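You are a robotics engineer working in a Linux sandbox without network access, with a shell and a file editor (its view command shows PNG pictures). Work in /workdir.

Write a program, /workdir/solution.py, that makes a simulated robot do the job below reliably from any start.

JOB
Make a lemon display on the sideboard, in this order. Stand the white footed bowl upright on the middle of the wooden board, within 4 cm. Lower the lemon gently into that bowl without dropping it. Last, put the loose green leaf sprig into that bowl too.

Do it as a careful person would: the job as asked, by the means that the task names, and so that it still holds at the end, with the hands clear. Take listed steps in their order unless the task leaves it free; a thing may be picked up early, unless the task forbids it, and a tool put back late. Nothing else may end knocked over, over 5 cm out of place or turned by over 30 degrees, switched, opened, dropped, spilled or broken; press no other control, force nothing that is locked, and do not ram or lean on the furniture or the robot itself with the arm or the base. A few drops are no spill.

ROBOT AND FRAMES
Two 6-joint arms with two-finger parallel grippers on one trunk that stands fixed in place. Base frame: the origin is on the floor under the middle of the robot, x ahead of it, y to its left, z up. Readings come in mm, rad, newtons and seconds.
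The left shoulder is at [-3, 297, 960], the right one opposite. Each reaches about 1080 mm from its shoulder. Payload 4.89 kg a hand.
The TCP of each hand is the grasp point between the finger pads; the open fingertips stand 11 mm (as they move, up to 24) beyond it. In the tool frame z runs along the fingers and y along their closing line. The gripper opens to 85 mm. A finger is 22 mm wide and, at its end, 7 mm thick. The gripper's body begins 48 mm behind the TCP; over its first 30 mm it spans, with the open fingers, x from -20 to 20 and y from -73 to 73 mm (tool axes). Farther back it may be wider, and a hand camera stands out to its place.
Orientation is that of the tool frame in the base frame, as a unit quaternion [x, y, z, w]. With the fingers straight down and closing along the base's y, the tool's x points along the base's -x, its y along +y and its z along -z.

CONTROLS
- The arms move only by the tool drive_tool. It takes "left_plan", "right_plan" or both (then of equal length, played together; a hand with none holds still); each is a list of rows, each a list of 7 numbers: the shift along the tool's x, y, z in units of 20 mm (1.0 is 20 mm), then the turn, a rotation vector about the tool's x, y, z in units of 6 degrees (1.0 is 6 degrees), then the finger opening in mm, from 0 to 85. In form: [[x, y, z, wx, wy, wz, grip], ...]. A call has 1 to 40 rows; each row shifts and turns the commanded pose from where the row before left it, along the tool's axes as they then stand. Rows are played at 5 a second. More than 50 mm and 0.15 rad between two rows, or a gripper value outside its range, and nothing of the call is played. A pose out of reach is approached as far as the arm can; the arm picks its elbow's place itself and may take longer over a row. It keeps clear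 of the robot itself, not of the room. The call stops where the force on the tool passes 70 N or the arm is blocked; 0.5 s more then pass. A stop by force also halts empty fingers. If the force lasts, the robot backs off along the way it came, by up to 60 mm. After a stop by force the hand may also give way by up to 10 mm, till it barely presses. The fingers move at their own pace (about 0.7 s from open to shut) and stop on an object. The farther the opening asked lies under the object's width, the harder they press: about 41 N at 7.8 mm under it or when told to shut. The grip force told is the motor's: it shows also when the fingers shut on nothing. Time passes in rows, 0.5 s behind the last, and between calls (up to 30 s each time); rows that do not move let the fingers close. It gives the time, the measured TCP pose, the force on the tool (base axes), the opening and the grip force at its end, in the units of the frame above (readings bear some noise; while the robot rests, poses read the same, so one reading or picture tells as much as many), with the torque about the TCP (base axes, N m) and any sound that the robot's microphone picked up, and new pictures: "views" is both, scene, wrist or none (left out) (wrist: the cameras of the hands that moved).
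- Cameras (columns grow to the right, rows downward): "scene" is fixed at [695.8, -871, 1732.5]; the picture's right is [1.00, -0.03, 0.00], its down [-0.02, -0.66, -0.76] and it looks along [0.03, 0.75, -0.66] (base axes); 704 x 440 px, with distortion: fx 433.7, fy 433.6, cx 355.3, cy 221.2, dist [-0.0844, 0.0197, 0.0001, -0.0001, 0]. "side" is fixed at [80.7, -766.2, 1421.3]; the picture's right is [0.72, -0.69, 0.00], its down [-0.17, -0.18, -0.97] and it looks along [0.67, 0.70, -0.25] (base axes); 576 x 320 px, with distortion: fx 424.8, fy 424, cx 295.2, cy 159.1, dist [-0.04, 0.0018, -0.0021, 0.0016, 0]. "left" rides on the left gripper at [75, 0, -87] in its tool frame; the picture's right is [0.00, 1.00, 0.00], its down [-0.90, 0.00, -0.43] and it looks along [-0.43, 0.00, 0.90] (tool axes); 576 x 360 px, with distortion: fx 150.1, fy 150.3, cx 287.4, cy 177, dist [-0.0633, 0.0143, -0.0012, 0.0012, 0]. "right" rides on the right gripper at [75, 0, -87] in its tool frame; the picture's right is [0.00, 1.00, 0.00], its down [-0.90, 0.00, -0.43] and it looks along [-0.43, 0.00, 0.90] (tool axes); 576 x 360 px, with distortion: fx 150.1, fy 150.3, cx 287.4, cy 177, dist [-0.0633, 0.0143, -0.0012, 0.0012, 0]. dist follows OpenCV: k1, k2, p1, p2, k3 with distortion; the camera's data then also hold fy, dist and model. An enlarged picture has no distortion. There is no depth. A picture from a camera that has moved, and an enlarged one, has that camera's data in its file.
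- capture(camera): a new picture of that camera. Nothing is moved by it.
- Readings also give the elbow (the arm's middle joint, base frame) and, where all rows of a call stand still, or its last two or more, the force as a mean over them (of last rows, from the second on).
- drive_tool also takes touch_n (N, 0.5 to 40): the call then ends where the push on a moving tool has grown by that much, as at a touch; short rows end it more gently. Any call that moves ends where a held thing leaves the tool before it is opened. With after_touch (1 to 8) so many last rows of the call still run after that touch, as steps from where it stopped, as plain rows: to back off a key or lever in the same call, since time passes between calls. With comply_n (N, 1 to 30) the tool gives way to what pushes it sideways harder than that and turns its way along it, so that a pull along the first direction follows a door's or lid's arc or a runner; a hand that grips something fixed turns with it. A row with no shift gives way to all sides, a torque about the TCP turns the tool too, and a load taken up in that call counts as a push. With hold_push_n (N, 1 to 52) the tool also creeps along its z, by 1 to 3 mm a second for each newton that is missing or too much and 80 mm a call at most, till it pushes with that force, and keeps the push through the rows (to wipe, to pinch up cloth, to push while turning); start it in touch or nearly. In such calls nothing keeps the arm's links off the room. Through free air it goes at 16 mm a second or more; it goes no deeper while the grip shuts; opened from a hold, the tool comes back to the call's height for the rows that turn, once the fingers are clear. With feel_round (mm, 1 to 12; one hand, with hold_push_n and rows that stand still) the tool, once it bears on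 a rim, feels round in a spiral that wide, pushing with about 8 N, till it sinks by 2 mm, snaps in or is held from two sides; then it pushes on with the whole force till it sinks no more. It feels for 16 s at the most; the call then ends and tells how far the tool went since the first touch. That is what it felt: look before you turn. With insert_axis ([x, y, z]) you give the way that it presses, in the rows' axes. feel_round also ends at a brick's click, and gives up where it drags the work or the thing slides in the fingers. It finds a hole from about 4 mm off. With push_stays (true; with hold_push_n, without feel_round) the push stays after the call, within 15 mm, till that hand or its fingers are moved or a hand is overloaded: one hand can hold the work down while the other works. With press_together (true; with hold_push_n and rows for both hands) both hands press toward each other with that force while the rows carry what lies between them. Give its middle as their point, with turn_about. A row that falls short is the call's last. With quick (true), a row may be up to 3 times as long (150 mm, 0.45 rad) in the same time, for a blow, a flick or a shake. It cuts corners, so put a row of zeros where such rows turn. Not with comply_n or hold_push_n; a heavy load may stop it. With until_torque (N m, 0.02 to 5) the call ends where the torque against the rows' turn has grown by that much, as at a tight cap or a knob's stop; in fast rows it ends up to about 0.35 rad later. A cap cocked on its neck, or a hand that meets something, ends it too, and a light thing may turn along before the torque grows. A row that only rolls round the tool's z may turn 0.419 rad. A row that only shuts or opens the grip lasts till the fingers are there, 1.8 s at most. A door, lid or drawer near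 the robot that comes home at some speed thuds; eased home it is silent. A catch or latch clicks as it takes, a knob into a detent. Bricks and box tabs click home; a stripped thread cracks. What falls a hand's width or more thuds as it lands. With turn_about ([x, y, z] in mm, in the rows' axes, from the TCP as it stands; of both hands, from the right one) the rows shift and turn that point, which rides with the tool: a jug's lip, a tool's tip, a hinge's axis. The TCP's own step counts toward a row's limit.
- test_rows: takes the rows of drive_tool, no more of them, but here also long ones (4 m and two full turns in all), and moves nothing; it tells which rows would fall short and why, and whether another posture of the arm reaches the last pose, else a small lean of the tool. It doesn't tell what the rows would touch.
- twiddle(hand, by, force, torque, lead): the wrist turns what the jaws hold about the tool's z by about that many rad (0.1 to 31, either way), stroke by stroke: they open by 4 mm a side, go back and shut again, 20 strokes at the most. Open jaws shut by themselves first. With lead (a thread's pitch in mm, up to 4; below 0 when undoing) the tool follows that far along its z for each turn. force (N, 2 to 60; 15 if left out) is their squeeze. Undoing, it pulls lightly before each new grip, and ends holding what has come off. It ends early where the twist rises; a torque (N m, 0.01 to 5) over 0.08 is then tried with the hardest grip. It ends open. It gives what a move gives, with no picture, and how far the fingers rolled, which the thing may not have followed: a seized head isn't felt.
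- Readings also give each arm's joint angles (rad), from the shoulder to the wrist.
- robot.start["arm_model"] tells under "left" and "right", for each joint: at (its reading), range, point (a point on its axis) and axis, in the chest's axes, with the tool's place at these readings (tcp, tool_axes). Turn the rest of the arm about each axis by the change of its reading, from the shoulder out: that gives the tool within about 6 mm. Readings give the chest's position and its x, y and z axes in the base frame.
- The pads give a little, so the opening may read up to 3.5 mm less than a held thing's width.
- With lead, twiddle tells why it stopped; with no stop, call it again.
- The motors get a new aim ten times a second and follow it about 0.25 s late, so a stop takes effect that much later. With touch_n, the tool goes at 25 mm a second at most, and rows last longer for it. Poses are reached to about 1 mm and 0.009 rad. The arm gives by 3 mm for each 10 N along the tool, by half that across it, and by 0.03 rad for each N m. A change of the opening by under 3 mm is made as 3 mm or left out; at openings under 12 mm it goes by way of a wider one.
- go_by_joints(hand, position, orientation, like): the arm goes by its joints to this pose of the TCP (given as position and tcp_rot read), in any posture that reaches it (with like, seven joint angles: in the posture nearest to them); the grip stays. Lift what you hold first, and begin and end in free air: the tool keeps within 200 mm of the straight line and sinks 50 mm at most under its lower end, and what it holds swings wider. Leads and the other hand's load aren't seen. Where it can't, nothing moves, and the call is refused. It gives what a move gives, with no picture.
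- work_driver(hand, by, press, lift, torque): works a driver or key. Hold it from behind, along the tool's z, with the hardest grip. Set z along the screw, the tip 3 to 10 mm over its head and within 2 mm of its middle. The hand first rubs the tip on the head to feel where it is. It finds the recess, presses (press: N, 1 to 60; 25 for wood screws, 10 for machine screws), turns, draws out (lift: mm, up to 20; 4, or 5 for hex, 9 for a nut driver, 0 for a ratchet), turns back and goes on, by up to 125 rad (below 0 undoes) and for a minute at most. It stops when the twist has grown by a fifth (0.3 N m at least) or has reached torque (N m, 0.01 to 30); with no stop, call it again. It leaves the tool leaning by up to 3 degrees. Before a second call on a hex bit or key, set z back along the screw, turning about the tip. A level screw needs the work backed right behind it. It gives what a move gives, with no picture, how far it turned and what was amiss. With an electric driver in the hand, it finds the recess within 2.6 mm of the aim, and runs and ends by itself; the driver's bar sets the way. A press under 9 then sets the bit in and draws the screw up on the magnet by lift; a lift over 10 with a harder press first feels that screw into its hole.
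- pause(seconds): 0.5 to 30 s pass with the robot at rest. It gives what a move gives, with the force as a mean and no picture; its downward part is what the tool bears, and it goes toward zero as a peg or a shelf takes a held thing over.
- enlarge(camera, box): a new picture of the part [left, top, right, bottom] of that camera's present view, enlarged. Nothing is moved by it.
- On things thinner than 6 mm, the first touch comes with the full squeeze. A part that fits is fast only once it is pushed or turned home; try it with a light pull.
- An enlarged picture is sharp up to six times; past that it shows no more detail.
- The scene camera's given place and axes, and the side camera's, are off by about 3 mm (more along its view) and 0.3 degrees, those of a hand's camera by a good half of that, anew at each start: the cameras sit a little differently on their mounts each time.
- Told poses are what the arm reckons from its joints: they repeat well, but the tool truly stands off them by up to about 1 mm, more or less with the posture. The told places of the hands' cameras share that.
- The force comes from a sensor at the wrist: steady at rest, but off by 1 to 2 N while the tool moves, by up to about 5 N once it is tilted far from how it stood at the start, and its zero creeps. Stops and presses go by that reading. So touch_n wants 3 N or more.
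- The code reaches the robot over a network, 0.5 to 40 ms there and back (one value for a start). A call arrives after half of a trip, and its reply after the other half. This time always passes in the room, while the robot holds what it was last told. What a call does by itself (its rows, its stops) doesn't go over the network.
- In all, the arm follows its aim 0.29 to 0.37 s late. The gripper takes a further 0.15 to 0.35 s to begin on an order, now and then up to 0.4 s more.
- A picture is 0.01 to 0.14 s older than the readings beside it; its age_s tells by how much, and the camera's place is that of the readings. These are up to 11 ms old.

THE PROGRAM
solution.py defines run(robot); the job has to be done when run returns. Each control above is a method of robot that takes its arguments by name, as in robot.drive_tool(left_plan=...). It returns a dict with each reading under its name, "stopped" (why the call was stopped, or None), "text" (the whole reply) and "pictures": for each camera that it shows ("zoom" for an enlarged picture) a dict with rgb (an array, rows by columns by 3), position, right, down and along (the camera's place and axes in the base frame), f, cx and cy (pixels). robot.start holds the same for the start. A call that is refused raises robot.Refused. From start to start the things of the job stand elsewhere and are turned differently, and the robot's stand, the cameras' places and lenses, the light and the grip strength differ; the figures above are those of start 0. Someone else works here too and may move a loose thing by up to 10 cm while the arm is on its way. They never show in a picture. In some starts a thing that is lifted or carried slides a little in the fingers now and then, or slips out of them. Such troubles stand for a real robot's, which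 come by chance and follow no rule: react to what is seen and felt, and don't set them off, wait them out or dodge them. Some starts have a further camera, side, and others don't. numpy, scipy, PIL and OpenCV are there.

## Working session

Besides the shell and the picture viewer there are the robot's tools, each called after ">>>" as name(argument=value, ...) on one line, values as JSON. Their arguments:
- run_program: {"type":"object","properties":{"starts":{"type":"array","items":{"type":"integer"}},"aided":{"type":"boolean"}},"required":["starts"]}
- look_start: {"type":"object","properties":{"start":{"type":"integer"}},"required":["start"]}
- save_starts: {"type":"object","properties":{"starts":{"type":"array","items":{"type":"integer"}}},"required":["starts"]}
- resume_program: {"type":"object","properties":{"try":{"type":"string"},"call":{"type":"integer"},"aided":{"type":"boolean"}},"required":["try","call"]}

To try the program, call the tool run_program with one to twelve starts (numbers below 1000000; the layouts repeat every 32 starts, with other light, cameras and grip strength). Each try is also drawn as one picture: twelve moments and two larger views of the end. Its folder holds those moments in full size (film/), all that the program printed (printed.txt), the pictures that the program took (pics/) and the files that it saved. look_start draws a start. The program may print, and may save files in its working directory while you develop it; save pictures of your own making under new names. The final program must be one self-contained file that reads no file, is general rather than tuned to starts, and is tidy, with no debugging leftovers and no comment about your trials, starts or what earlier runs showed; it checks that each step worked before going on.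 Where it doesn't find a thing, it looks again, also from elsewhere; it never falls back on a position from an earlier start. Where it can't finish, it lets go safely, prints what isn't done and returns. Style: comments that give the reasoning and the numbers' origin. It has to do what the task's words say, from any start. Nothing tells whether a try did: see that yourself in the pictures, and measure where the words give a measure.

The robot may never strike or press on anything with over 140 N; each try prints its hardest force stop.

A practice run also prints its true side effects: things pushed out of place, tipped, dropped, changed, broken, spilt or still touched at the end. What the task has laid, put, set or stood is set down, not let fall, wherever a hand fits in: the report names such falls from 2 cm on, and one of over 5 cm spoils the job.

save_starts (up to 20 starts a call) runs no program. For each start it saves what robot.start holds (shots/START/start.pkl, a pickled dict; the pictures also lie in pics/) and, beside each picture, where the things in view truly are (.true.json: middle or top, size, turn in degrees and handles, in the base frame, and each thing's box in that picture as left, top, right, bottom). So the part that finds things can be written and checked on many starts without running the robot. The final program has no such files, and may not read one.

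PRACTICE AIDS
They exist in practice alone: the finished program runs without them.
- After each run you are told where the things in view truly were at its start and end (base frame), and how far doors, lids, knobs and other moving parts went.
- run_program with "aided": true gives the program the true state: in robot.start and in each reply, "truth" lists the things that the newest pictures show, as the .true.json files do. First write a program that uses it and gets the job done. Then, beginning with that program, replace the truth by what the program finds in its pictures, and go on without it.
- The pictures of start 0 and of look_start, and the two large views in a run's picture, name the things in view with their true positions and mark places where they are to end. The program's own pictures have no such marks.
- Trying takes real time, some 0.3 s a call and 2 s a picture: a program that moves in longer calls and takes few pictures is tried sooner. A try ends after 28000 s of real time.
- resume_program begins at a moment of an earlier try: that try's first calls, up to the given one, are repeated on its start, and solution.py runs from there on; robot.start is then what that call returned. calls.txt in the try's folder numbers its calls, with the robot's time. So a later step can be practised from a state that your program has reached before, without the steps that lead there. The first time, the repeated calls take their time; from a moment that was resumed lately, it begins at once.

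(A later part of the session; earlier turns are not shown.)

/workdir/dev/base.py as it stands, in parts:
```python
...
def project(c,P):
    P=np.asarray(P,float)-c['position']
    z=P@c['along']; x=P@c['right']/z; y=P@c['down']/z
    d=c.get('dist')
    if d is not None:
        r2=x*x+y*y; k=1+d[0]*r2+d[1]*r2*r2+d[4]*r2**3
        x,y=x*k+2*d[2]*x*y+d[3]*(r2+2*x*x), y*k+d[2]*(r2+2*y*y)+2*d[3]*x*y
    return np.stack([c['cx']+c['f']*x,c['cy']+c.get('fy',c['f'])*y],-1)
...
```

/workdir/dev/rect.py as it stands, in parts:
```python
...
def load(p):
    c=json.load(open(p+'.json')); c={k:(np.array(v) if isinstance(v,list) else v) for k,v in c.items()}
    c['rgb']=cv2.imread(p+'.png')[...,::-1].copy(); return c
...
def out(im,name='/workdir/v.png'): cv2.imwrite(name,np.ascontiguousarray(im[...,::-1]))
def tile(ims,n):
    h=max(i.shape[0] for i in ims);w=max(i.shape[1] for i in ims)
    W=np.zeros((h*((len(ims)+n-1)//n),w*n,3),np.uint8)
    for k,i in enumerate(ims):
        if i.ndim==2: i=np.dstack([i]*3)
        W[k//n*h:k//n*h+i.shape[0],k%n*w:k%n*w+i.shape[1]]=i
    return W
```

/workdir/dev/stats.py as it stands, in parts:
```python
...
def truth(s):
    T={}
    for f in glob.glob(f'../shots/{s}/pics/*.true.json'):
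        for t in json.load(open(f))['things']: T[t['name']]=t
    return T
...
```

```bash
cd /workdir && ls && ls dev && cat dev/base.py && cat dev/rect.py && cat dev/stats.py
```

```text
dev
m0.png
m1.png
m2.png
m3.png
ms.png
pics
runs
shots
show_truth.py
solution.py
start0
v.png
v2.png
base.py
e1.py
e2.py
e3.py
e4.py
e5.py
e6.py
e7.py
rect.py
stats.py
import numpy as np, cv2, pickle, json
from scipy.spatial.transform import Rotation as Rot

def unit(v):
    v=np.asarray(v,float); return v/np.linalg.norm(v)
def frame(az,tilt,roll=0.):
    """tool z leans by tilt (deg) from straight down toward azimuth az; camera on the upper/outer side for roll=0"""
    R=Rot.from_euler('z',az,degrees=True)*Rot.from_euler('y',-tilt,degrees=True)*Rot.from_matrix(np.diag([-1.,1,-1]))*Rot.from_euler('z',roll,degrees=True)
    return R
def project(c,P):
    P=np.asarray(P,float)-c['position']
    z=P@c['along']; x=P@c['right']/z; y=P@c['down']/z
    d=c.get('dist')
    if d is not None:
        r2=x*x+y*y; k=1+d[0]*r2+d[1]*r2*r2+d[4]*r2**3
        x,y=x*k+2*d[2]*x*y+d[3]*(r2+2*x*x), y*k+d[2]*(r2+2*y*y)+2*d[3]*x*y
    return np.stack([c['cx']+c['f']*x,c['cy']+c.get('fy',c['f'])*y],-1)
def rays(c,uv):
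    uv=np.asarray(uv,float).reshape(-1,1,2)
    K=np.array([[c['f'],0,c['cx']],[0,c.get('fy',c['f']),c['cy']],[0,0,1]])
    d=np.asarray(c.get('dist',np.zeros(5)),float)
    p=cv2.undistortPointsIter(uv,K,d,None,None,(3,50,1e-8)).reshape(-1,2)
    r=p[:,:1]*c['right']+p[:,1:]*c['down']+c['along']
    return r/np.linalg.norm(r,axis=1,keepdims=True)
def onplane(c,uv,z):
    r=rays(c,uv); return c['position']+r*((z-c['position'][2])/r[:,2:])
def tri(obs):
    A=np.zeros((3,3));b=np.zeros(3)
    for c,uv in obs:
        r=rays(c,uv)[0];M=np.eye(3)-np.outer(r,r);A+=M;b+=M@c['position']
    return np.linalg.solve(A,b)
class H:
    def __init__(s,robot):
        s.r=robot; s.last=robot.start
        s.grip={h:min(85,robot.start[h+'_gripper_width']) for h in('left','right')}
    def pose(s,h):
        return np.array(s.last[h+'_position'],float),Rot.from_quat(s.last[h+'_tcp_rot'])
    def rows(s,h,way,step=45,turn=.14,grip=None,n=None):
        p,R=s.pose(h); out=[]
        g=s.grip[h] if grip is None else grip
        for q,Q in way:
            q=np.asarray(q,float); Q=R if Q is None else Q
            rv=(R.inv()*Q).as_rotvec()
            k=max(1,int(np.ceil(max(np.linalg.norm(q-p)/step,np.linalg.norm(rv)/turn))))
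            for i in range(k):
                d=R.inv().apply((q-p)/(k-i)); p=p+(q-p)/(k-i); R=R*Rot.from_rotvec(rv/k)
                out.append([*(d/20),*(np.degrees(rv/k)/6),g])
        return [[float(x) for x in r] for r in out]
    def go(s,h,way,step=45,turn=.14,grip=None,**kw):
        if grip is not None: s.grip[h]=grip
        rows=s.rows(h,way,step,turn)
        for i in range(0,len(rows),40):
            s.last=s.r.drive_tool(**{h+'_plan':rows[i:i+40]},**kw)
            if s.last['stopped']: break
        s.show(h,way[-1][0])
        return s.last
    def show(s,h,t=None):
        l=s.last
        print('t',l['time'],h,l[h+'_position'],'err',None if t is None else np.round(np.array(l[h+'_position'])-t,1),'F',l[h+'_ft_force'],'M',l[h+'_moment'],'w',l[h+'_gripper_width'],l[h+'_finger_force'],'q',l[h+'_joint angles'])
    def hold(s,h,g,n=1,**kw):
        s.grip[h]=g
        s.last=s.r.drive_tool(**{h+'_plan':[[0,0,0,0,0,0,g]]*n},**kw); s.show(h); return s.last
def save(name,pic):
    pickle.dump(pic,open(name+'.pkl','wb'))
    cv2.imwrite(name+'.png',pic['rgb'][...,::-1])
def tr(r):
    return {t['name']:t for t in r['truth']}
def zoom(robot,cam,pic,P,half,name=None):
    P=np.asarray(P,float)
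    pts=P+half*np.array([pic['right'],-pic['right'],pic['down'],-pic['down']])
    uv=project(pic,pts); lo=uv.min(0);hi=uv.max(0)
    h,w=pic['rgb'].shape[:2]
    box=[int(max(0,lo[0])),int(max(0,lo[1])),int(min(w,hi[0]+1)),int(min(h,hi[1]+1))]
    r=robot.enlarge(camera=cam,box=box)
    if name: save(name,r['pictures']['zoom'])
    return r['pictures']['zoom']
CAM=np.array([75,0,-87.])
from base import *
def load(p):
    c=json.load(open(p+'.json')); c={k:(np.array(v) if isinstance(v,list) else v) for k,v in c.items()}
    c['rgb']=cv2.imread(p+'.png')[...,::-1].copy(); return c
def warp(c,o,ex,ey,w,h,s):
    """picture of the plane o+u*ex+v*ey, s mm per px"""
    u,v=np.meshgrid(np.arange(w)*s,np.arange(h)*s)
    P=np.array(o,float)+u[...,None]*np.array(ex,float)+v[...,None]*np.array(ey,float)
    uv=project(c,P).astype(np.float32)
    D=P-c['position']; z=D@c['along']
    bad=(z<=0)|(np.hypot(D@c['right'],D@c['down'])>2.3*z)
    uv[bad]=-5
    return cv2.remap(c['rgb'],uv[...,0],uv[...,1],cv2.INTER_CUBIC)
def grid(im,u0,du,v0,dv,s,step):
    im=im.copy();h,w=im.shape[:2]
    for i in range(w):
        a=u0+du*i*s
        if abs(a/step-round(a/step))<s/step/2-1e-9:
            im[:,i]=(im[:,i]*.6+np.array([255,0,0])*.4); cv2.putText(im,str(int(round(a))),(i+2,12),0,.4,(0,0,255),1)
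    for j in range(h):
        a=v0+dv*j*s
        if abs(a/step-round(a/step))<s/step/2-1e-9:
            im[j]=(im[j]*.6+np.array([255,0,0])*.4); cv2.putText(im,str(int(round(a))),(2,j-2),0,.4,(0,0,255),1)
    return im
def out(im,name='/workdir/v.png'): cv2.imwrite(name,np.ascontiguousarray(im[...,::-1]))
def tile(ims,n):
    h=max(i.shape[0] for i in ims);w=max(i.shape[1] for i in ims)
    W=np.zeros((h*((len(ims)+n-1)//n),w*n,3),np.uint8)
    for k,i in enumerate(ims):
        if i.ndim==2: i=np.dstack([i]*3)
        W[k//n*h:k//n*h+i.shape[0],k%n*w:k%n*w+i.shape[1]]=i
    return W
from rect import *
import os,glob
def balance(rgb):
    f=rgb.astype(np.float32); mx=f.max(2); mn=f.min(2)
    ok=(mx>70)&(mx<250)&(mx-mn<.3*mx)
    w=np.median(f[ok]/f[ok].mean(1,keepdims=True),0)
    lev=np.percentile(f[ok].mean(1),60)
    return f/w/lev,w,lev
def truth(s):
    T={}
    for f in glob.glob(f'../shots/{s}/pics/*.true.json'):
        for t in json.load(open(f))['things']: T[t['name']]=t
    return T
if __name__=='__main__':
  D={k:[] for k in['lemon','board','A','C','w']}
  sets=[(s,c) for s in os.listdir('../shots') for n,c in pickle.load(open(f'../shots/{s}/start.pkl','rb'))['pictures'].items() if n in('scene','side')]
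  sets+=[(f.split('start')[1].split('/')[0],c) for f in glob.glob('../runs/*/survey.pkl') for n,c in pickle.load(open(f,'rb'))['pics'].items() if n!='scene']
  for s,c in sets:
    T=truth(s); f,w,lev=balance(c['rgb']); D['w'].append([*w,lev])
    hsv=cv2.cvtColor(cv2.blur(f,(3,3)),cv2.COLOR_RGB2HSV)
    sp=T['leaf sprig'];a=np.radians(sp['yaw']);ex=np.array([np.cos(a),np.sin(a),0]);ey=np.array([-ex[1],ex[0],0])
    for k,P in dict(lemon=T['lemon']['centre'],board=T['chopping board']['top'],A=sp['centre']+30*ex+4*ey+[0,0,3],C=sp['centre']-8*ex-24*ey+[0,0,3]).items():
        u,v=project(c,P).round().astype(int)
        if 0<=u<f.shape[1] and 0<=v<f.shape[0] and hsv[v,u,1]>.25: D[k].append(hsv[v,u])
  np.set_printoptions(precision=2,suppress=True,linewidth=200)
  for k,v in D.items(): print(k,len(v));print(np.percentile(v,[0,3,10,50,90,97,100],axis=0).T)
  P=pickle.load(open('../runs/008_start14/survey.pkl','rb'))['pics']
  for k in [1,7,14]:
    P=pickle.load(open(f'../runs/008_start{k}/survey.pkl','rb'))['pics']['left_z']
    hsv=cv2.cvtColor(cv2.blur(balance(P['rgb'])[0],(3,3)),cv2.COLOR_RGB2HSV)[::-1,::-1]
    pts={1:[(550,10),(405,57),(210,90)],7:[(525,20),(424,85),(200,130)],14:[(523,28),(393,70),(180,100),(252,128)]}[k]
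    print([hsv[v,u] for u,v in pts])
```

```bash
cd /workdir && cat show_truth.py && python3 show_truth.py | head -50; cat shots/0/pics/*scene*.true.json | head -c 2500
```

```text
import json,glob,pickle,sys,os
for s in sorted(int(x) for x in os.listdir('shots')):
    st=pickle.load(open(f'shots/{s}/start.pkl','rb'))
    T={}
    for f in glob.glob(f'shots/{s}/pics/*.true.json'):
        for t in json.load(open(f))['things']: T[t['name']]=t
    print(s,list(st['pictures']),st['chest position'],st['pictures']['scene']['position'],st['left_position'],st['right_position'])
    for n,t in T.items(): print('    ',n,{k:v for k,v in t.items() if k not in('name','box')})
0 ['scene', 'right', 'left', 'side'] [-0.2, 0.0, 960.0] [ 695.8 -871.  1732.5] [372.1, 109.8, 1315.6] [408.2, -242.5, 1286.3]
     footed bowl {'centre': [938.0, -369.0, 1005.0], 'size': [240.0, 234.0, 181.0], 'yaw': -66.0, 'tilt': 0, 'foot_top_z': [914.0, 1095.0]}
     chopping board {'top': [810.0, 83.0, 936.0], 'size': [331.0, 225.0], 'yaw': 90.0}
     lemon {'centre': [837.0, 349.0, 943.0], 'size': [62.0, 64.0, 80.0], 'yaw': 103.0, 'tilt': 96, 'foot_top_z': [897.0, 988.0]}
     leaf sprig {'centre': [772.0, 475.0, 921.0], 'size': [139.0, 108.0, 19.0], 'yaw': -91.0, 'tilt': 5, 'foot_top_z': [905.0, 937.0]}
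1 ['scene', 'right', 'left', 'side'] [0.1, 0.0, 960.0] [  139.2 -1084.5  1814. ] [381.9, 68.8, 1286.7] [385.6, -275.9, 1286.7]
     footed bowl {'centre': [1022.0, -456.0, 1005.0], 'size': [240.0, 234.0, 181.0], 'yaw': -1.0, 'tilt': 0, 'foot_top_z': [914.0, 1095.0]}
     chopping board {'top': [866.0, -125.0, 936.0], 'size': [331.0, 225.0], 'yaw': 91.0}
     lemon {'centre': [881.0, 130.0, 942.0], 'size': [62.0, 64.0, 80.0], 'yaw': 163.0, 'tilt': 112, 'foot_top_z': [886.0, 998.0]}
     leaf sprig {'centre': [721.0, 274.0, 921.0], 'size': [139.0, 108.0, 19.0], 'yaw': -16.0, 'tilt': 5, 'foot_top_z': [905.0, 937.0]}
2 ['scene', 'right', 'left', 'side'] [0.2, 0.1, 959.9] [  375.2 -1050.6  1957.1] [362.9, 136.4, 1286.6] [348.2, -171.2, 1323.3]
     footed bowl {'centre': [773.0, -351.0, 1005.0], 'size': [240.0, 234.0, 181.0], 'yaw': -91.0, 'tilt': 0, 'foot_top_z': [914.0, 1095.0]}
     chopping board {'top': [885.0, -26.0, 936.0], 'size': [331.0, 225.0], 'yaw': 90.0}
     lemon {'centre': [1075.0, 413.0, 943.0], 'size': [62.0, 64.0, 80.0], 'yaw': -69.0, 'tilt': 96, 'foot_top_z': [897.0, 988.0]}
     leaf sprig {'centre': [802.0, 492.0, 921.0], 'size': [139.0, 108.0, 19.0], 'yaw': 42.0, 'tilt': 5, 'foot_top_z': [905.0, 937.0]}
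3 ['scene', 'right', 'left', 'side'] [-0.0, 0.0, 960.0] [ 595.2 -819.4 1840.5] [371.3, 112.1, 1286.4] [349.7, -169.8, 1336.2]
     footed bowl {'centre': [945.0, -397.0, 1005.0], 'size': [240.0, 234.0, 181.0], 'yaw': -53.0, 'tilt': 0, 'foot_top_z': [914.0, 1095.0]}
     chopping board {'top': [752.0, 60.0, 936.0], 'size': [331.0, 225.0], 'yaw': -178.0}
     lemon {'centre': [777.0, 354.0, 943.0], 'size': [62.0, 64.0, 80.0], 'yaw': 87.0, 'tilt': 96, 'foot_top_z': [897.0, 988.0]}
     leaf sprig {'centre': [658.0, 540.0, 921.0], 'size': [139.0, 108.0, 19.0], 'yaw': -94.0, 'tilt': 5, 'foot_top_z': [905.0, 937.0]}
4 ['scene', 'right', 'left', 'side'] [-0.0, 0.1, 960.0] [ 219.8 -647.4 2035.2] [380.5, 77.7, 1344.6] [330.0, -656.9, 1286.8]
     footed bowl {'centre': [875.0, -404.0, 1005.0], 'size': [240.0, 234.0, 181.0], 'yaw': 15.0, 'tilt': 0, 'foot_top_z': [914.0, 1095.0]}
     chopping board {'top': [750.0, -26.0, 936.0], 'size': [331.0, 225.0], 'yaw': -177.0}
     lemon {'centre': [1046.0, 318.0, 943.0], 'size': [62.0, 64.0, 80.0], 'yaw': -49.0, 'tilt': 76, 'foot_top_z': [890.0, 996.0]}
     leaf sprig {'centre': [782.0, 364.0, 921.0], 'size': [139.0, 108.0, 19.0], 'yaw': 75.0, 'tilt': 5, 'foot_top_z': [905.0, 937.0]}
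5 ['scene', 'right', 'left', 'side'] [0.1, -0.1, 960.0] [ 296.7  606.5 1887.6] [353.5, 159.9, 1355.1] [362.0, -140.1, 1342.4]
     footed bowl {'centre': [911.0, -352.0, 1005.0], 'size': [240.0, 234.0, 181.0], 'yaw': -92.0, 'tilt': 0, 'foot_top_z': [914.0, 1095.0]}
     chopping board {'top': [739.0, 40.0, 936.0], 'size': [331.0, 225.0], 'yaw': -89.0}
     lemon {'centre': [962.0, 192.0, 943.0], 'size': [62.0, 64.0, 80.0], 'yaw': -128.0, 'tilt': 96, 'foot_top_z': [897.0, 988.0]}
     leaf sprig {'centre': [740.0, 416.0, 921.0], 'size': [139.0, 108.0, 19.0], 'yaw': 144.0, 'tilt': 5, 'foot_top_z': [905.0, 937.0]}
6 ['scene', 'right', 'left', 'side'] [0.1, 0.1, 959.9] [ 396.8  874.2 2241.9] [364.9, 133.0, 1287.0] [419.3, -219.4, 1286.1]
     footed bowl {'centre': [971.0, -304.0, 1005.0], 'size': [240.0, 234.0, 181.0], 'yaw': 10.0, 'tilt': 0, 'foot_top_z': [914.0, 1095.0]}
     chopping board {'top': [833.0, 5.0, 936.0], 'size': [331.0, 225.0], 'yaw': -174.0}
     lemon {'centre': [1061.0, 247.0, 944.0], 'size': [62.0, 64.0, 80.0], 'yaw': -92.0, 'tilt': 106, 'foot_top_z': [902.0, 986.0]}
     leaf sprig {'centre': [765.0, 507.0, 921.0], 'size': [139.0, 108.0, 19.0], 'yaw': -69.0, 'tilt': 5, 'foot_top_z': [905.0, 937.0]}
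7 ['scene', 'right', 'left', 'side'] [-0.2, -0.1, 959.9] [ 175.7 -671.9 1632.4] [358.4, 148.2, 1286.2] [361.8, -140.3, 1330.6]
     footed bowl {'centre': [819.0, -306.0, 1005.0], 'size': [240.0, 234.0, 181.0], 'yaw': 173.0, 'tilt': 0, 'foot_top_z': [914.0, 1095.0]}
     chopping board {'top': [693.0, 37.0, 936.0], 'size': [331.0, 225.0], 'yaw': -171.0}
     lemon {'centre': [945.0, 287.0, 943.0], 'size': [62.0, 64.0, 80.0], 'yaw': 31.0, 'tilt': 47, 'foot_top_z': [884.0, 1002.0]}
     leaf sprig {'centre': [698.0, 359.0, 921.0], 'size': [139.0, 108.0, 19.0], 'yaw': -61.0, 'tilt': 5, 'foot_top_z': [905.0, 937.0]}
8 ['scene', 'right', 'left', 'side'] [-0.1, 0.2, 960.2] [ 440.4  985.9 2230.8] [354.9, 157.1, 1343.9] [357.0, -626.9, 1286.7]
     footed bowl {'centre': [827.0, -340.0, 1005.0], 'size': [240.0, 234.0, 181.0], 'yaw': 153.0, 'tilt': 0, 'foot_top_z': [914.0, 1095.0]}
     chopping board {'top': [808.0, 108.0, 936.0], 'size': [331.0, 225.0], 'yaw': -86.0}
     lemon {'centre': [781.0, 411.0, 942.0], 'size': [62.0, 64.0, 80.0], 'yaw': 83.0, 'tilt': 112, 'foot_top_z': [886.0, 998.0]}
     leaf sprig {'centre': [710.0, 497.0, 921.0], 'size': [139.0, 108.0, 19.0], 'yaw': -90.0, 'tilt': 5, 'foot_top_z': [905.0, 937.0]}
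9 ['scene', 'right', 'left', 'side'] [-0.1, -0.2, 959.9] [ 417.2 -628.4 1928.7] [365.8, 129.7, 1287.0] [400.5, -254.7, 1285.9]
     footed bowl {'centre': [792.0, -398.0, 1005.0], 'size': [240.0, 234.0, 181.0], 'yaw': 160.0, 'tilt': 0, 'foot_top_z': [914.0, 1095.0]}
     chopping board {'top': [787.0, 35.0, 936.0], 'size': [331.0, 225.0], 'yaw': 177.0}
     lemon {'centre': [735.0, 369.0, 943.0], 'size': [62.0, 64.0, 80.0], 'yaw': -105.0, 'tilt': 96, 'foot_top_z': [897.0, 988.0]}
     leaf sprig {'centre': [763.0, 306.0, 921.0], 'size': [139.0, 108.0, 19.0], 'yaw': 163.0, 'tilt': 5, 'foot_top_z': [905.0, 937.0]}
{"time_s": 0.0, "things": [{"name": "footed bowl", "centre": [938.0, -369.0, 1005.0], "size": [240.0, 234.0, 181.0], "yaw": -66.0, "tilt": 0, "foot_top_z": [914.0, 1095.0], "box": [411, 253, 541, 392]}, {"name": "chopping board", "top": [810.0, 83.0, 936.0], "size": [331.0, 225.0], "yaw": 90.0}, {"name": "lemon", "centre": [837.0, 349.0, 943.0], "size": [62.0, 64.0, 80.0], "yaw": 103.0, "tilt": 96, "foot_top_z": [897.0, 988.0], "box": [373, 149, 394, 168]}, {"name": "leaf sprig", "centre": [772.0, 475.0, 921.0], "size": [139.0, 108.0, 19.0], "yaw": -91.0, "tilt": 5, "foot_top_z": [905.0, 937.0], "box": [348, 134, 377, 156]}]}Traceback (most recent call last):
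  File "/workdir/show_truth.py", line 8, in <module>
    for n,t in T.items(): print('    ',n,{k:v for k,v in t.items() if k not in('name','box')})
                          ~~~~~^^^^^^^^^^^^^^^^^^^^^^^^^^^^^^^^^^^^^^^^^^^^^^^^^^^^^^^^^^^^^^^
BrokenPipeError: [Errno 32] Broken pipe
```

View /workdir/start0/pics/000_scene.png

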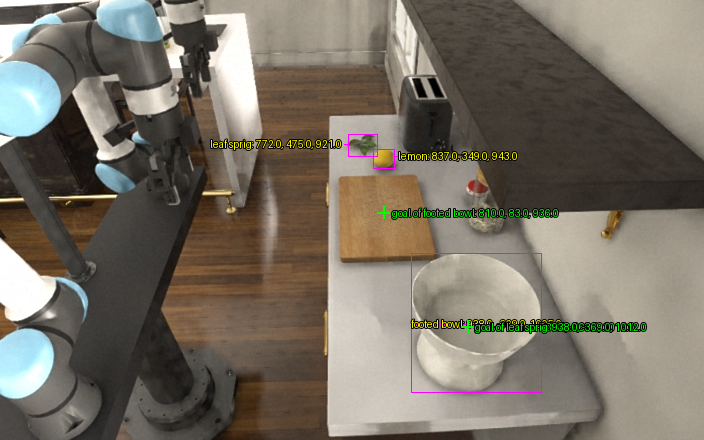

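```bash
cd /workdir/dev && cat > /tmp/l.py <<'E'
import sys; sys.path.insert(0,'/workdir/dev')
from stats import *
for s in range(32):
    T=truth(s); b=T['footed bowl']['centre']; o=T['chopping board']; l=T['lemon']; p=T['leaf sprig']
    print(s,'B',*map(int,b[:2]),'O',*map(int,o['top'][:2]),int(o['yaw']),'L',*map(int,l['centre'][:2]),int(l['yaw']),l['tilt'],'S',*map(int,p['centre'][:2]),int(p['yaw']))
P=pickle.load(open('../runs/008_start14/survey.pkl','rb'))['pics']
for k,v in P.items(): print(k,v['rgb'].shape,v['f'],v['cx'],v['cy'])
out(tile([P['left']['rgb'],P['right']['rgb'],P['left_z']['rgb'],P['right_z']['rgb']],2))
E
python3 /tmp/l.py; cat e5.py | head -30; grep -n survey e*.py
```

```text
0 B 938 -369 O 810 83 90 L 837 349 103 96 S 772 475 -91
1 B 1022 -456 O 866 -125 91 L 881 130 163 112 S 721 274 -16
2 B 773 -351 O 885 -26 90 L 1075 413 -69 96 S 802 492 42
3 B 945 -397 O 752 60 -178 L 777 354 87 96 S 658 540 -94
4 B 875 -404 O 750 -26 -177 L 1046 318 -49 76 S 782 364 75
5 B 911 -352 O 739 40 -89 L 962 192 -128 96 S 740 416 144
6 B 971 -304 O 833 5 -174 L 1061 247 -92 106 S 765 507 -69
7 B 819 -306 O 693 37 -171 L 945 287 31 47 S 698 359 -61
8 B 827 -340 O 808 108 -86 L 781 411 83 112 S 710 497 -90
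9 B 792 -398 O 787 35 177 L 735 369 -105 96 S 763 306 163
10 B 721 -408 O 736 -51 -83 L 757 216 90 112 S 887 326 1
11 B 841 -465 O 818 -172 -172 L 1047 132 -10 90 S 736 268 8
12 B 803 -345 O 712 -15 -95 L 745 353 75 96 S 668 480 -103
13 B 730 -472 O 705 -82 -104 L 870 154 173 96 S 700 353 125
14 B 788 -346 O 749 10 78 L 848 418 -24 90 S 655 480 -92
15 B 767 -430 O 760 -10 90 L 950 331 49 96 S 691 487 178
16 B 741 -229 O 743 157 178 L 752 318 124 112 S 690 636 176
17 B 841 -400 O 799 -90 0 L 812 373 81 76 S 695 256 85
18 B 915 -295 O 778 124 168 L 870 304 159 112 S 664 437 -4
19 B 769 -368 O 707 -13 88 L 838 585 -23 136 S 668 426 37
20 B 784 -355 O 774 30 90 L 931 233 114 112 S 786 375 -7
21 B 845 -390 O 832 -93 9 L 961 296 5 96 S 728 175 146
22 B 797 -366 O 664 -20 90 L 805 295 111 96 S 689 417 -124
23 B 917 -353 O 760 -5 90 L 904 339 21 112 S 735 493 73
24 B 834 -294 O 746 100 73 L 879 417 -90 112 S 680 426 -81
25 B 957 -331 O 787 47 -25 L 875 438 62 135 S 660 544 111
26 B 952 -337 O 794 45 85 L 644 568 41 96 S 717 350 -172
27 B 861 -372 O 731 -2 -103 L 846 304 63 112 S 690 461 56
28 B 1036 -259 O 763 119 91 L 1014 413 13 112 S 798 488 21
29 B 945 -277 O 764 185 -143 L 750 523 178 96 S 669 526 69
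30 B 944 -272 O 810 78 161 L 732 413 -4 112 S 796 506 98
31 B 765 -365 O 773 -80 0 L 853 395 62 96 S 761 386 -7
scene (440, 704, 3) 386.4 355.3 221.2
right (360, 576, 3) 150.1 287.4 177.0
left (360, 576, 3) 150.1 287.4 177.0
left_z (358, 576, 3) 351.4 318.5 309.0
right_z (358, 576, 3) 353.1 256.7 309.0
def run(robot):
    m=H(robot)
    R=frame(0,30,0)
    a=m.rows('left',[([600,420,1360],R)]); b=m.rows('right',[([600,-380,1360],R)])
    n=max(len(a),len(b))+1
    z=[0,0,0,0,0,0,85]
    r=robot.drive_tool(left_plan=a+[z]*(n-len(a)),right_plan=b+[z]*(n-len(b)),views='both')
    P=dict(r['pictures'])
    for h,y in(('left',380),('right',-330)):
        pic=P[h]
        uv=project(pic,[[850,y,960]])[0]
        box=[int(uv[0]-115),int(uv[1]-80),int(uv[0]+115),int(uv[1]+64)]
        P[h+'_z']=robot.enlarge(camera=h,box=box)['pictures']['zoom']
    pickle.dump(dict(pics=P,read={k:v for k,v in r.items() if k!='pictures'},truth=robot.start['truth']),open('survey.pkl','wb'))
e5.py:14:    pickle.dump(dict(pics=P,read={k:v for k,v in r.items() if k!='pictures'},truth=robot.start['truth']),open('survey.pkl','wb'))
```

View /workdir/v.png

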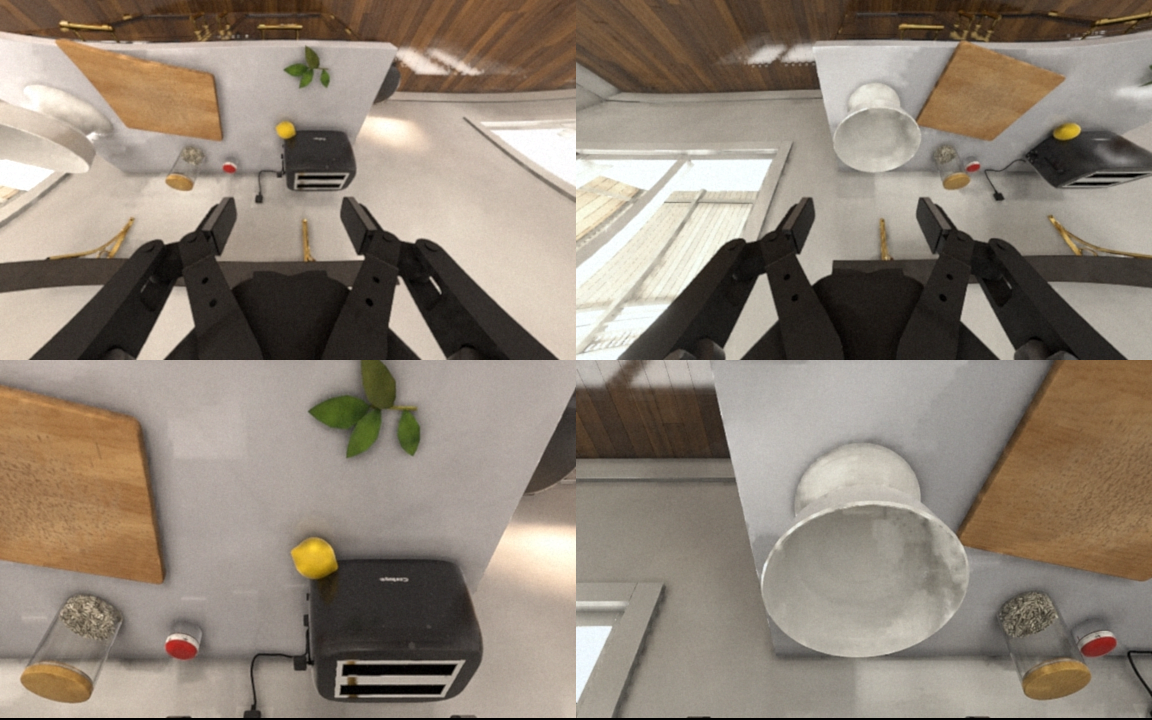

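```bash
cd /workdir/dev && cat > /tmp/l.py <<'E'
import sys; sys.path.insert(0,'/workdir/dev')
from stats import *
def polar(c,b,z=1094.5):
    a,r=np.meshgrid(np.radians(np.arange(0,360,1.3)),np.arange(92,146,1.))
    P=np.dstack([b[0]+r*np.cos(a),b[1]+r*np.sin(a),np.full(a.shape,z)])
    uv=project(c,P).astype(np.float32)
    im=cv2.remap(c['rgb'],uv[...,0],uv[...,1],cv2.INTER_LINEAR)
    im=np.clip((im.astype(float)-100)*255/155,0,255).astype(np.uint8)
    im[25,::8]=(255,0,0)
    return np.pad(im,((1,1),(1,1),(0,0)))
ims=[]
for f in sorted(glob.glob('../runs/*/survey.pkl')):
    s=f.split('start')[1].split('/')[0]; b=truth(s)['footed bowl']['centre']; P=pickle.load(open(f,'rb'))['pics']
    ims+=[polar(P[k],b) for k in('right','right_z','left','scene')]
out(tile(ims,4))
st=pickle.load(open('../shots/0/start.pkl','rb'))
print([j['range'] for j in st['arm_model']['left']['joints']] if 'joints' in st['arm_model']['left'] else st['arm_model']['left'])
print(st['pictures']['left'].keys())
E
python3 /tmp/l.py
```

```text
{'at': [0.47264, -0.07505, 0.0, 1.18578, 1.10985, 1.57045, 0.47159], 'range': [[-2.96706, 2.96706], [-1.65806, 1.95477], [0.0, 0.0], [0.03491, 2.86234], [-1.15192, 4.76475], [-2.96706, 2.96706], [-3.05433, 3.05433]], 'point': [[60.0, 420.0, 0.0], [-2.8, 297.1, 0.0], [-2.8, 297.1, 0.0], [28.5, 428.3, 423.8], [341.2, 268.3, 597.8], [283.4, 155.3, 597.8], [372.3, 109.8, 497.7]], 'axis': [[0.0, 0.0, -1.0], [0.4553, 0.8904, 0.0], [0.0, 0.0, 0.0], [0.4553, 0.8904, 0.0], [-0.4553, -0.8904, 0.0], [0.8904, -0.4553, -0.0009], [0.001, -0.0001, 1.0]], 'slides': [False, False, False, False, False, False, False], 'tcp': [372.2, 109.8, 355.7], 'tool_axes': [[-1.0, 0.0011, 0.001], [0.0011, 1.0, 0.0001], [-0.001, 0.0001, -1.0]]}
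dict_keys(['position', 'right', 'down', 'along', 'f', 'cx', 'cy', 'fy', 'dist', 'model', 'age_s', 'rgb'])
```

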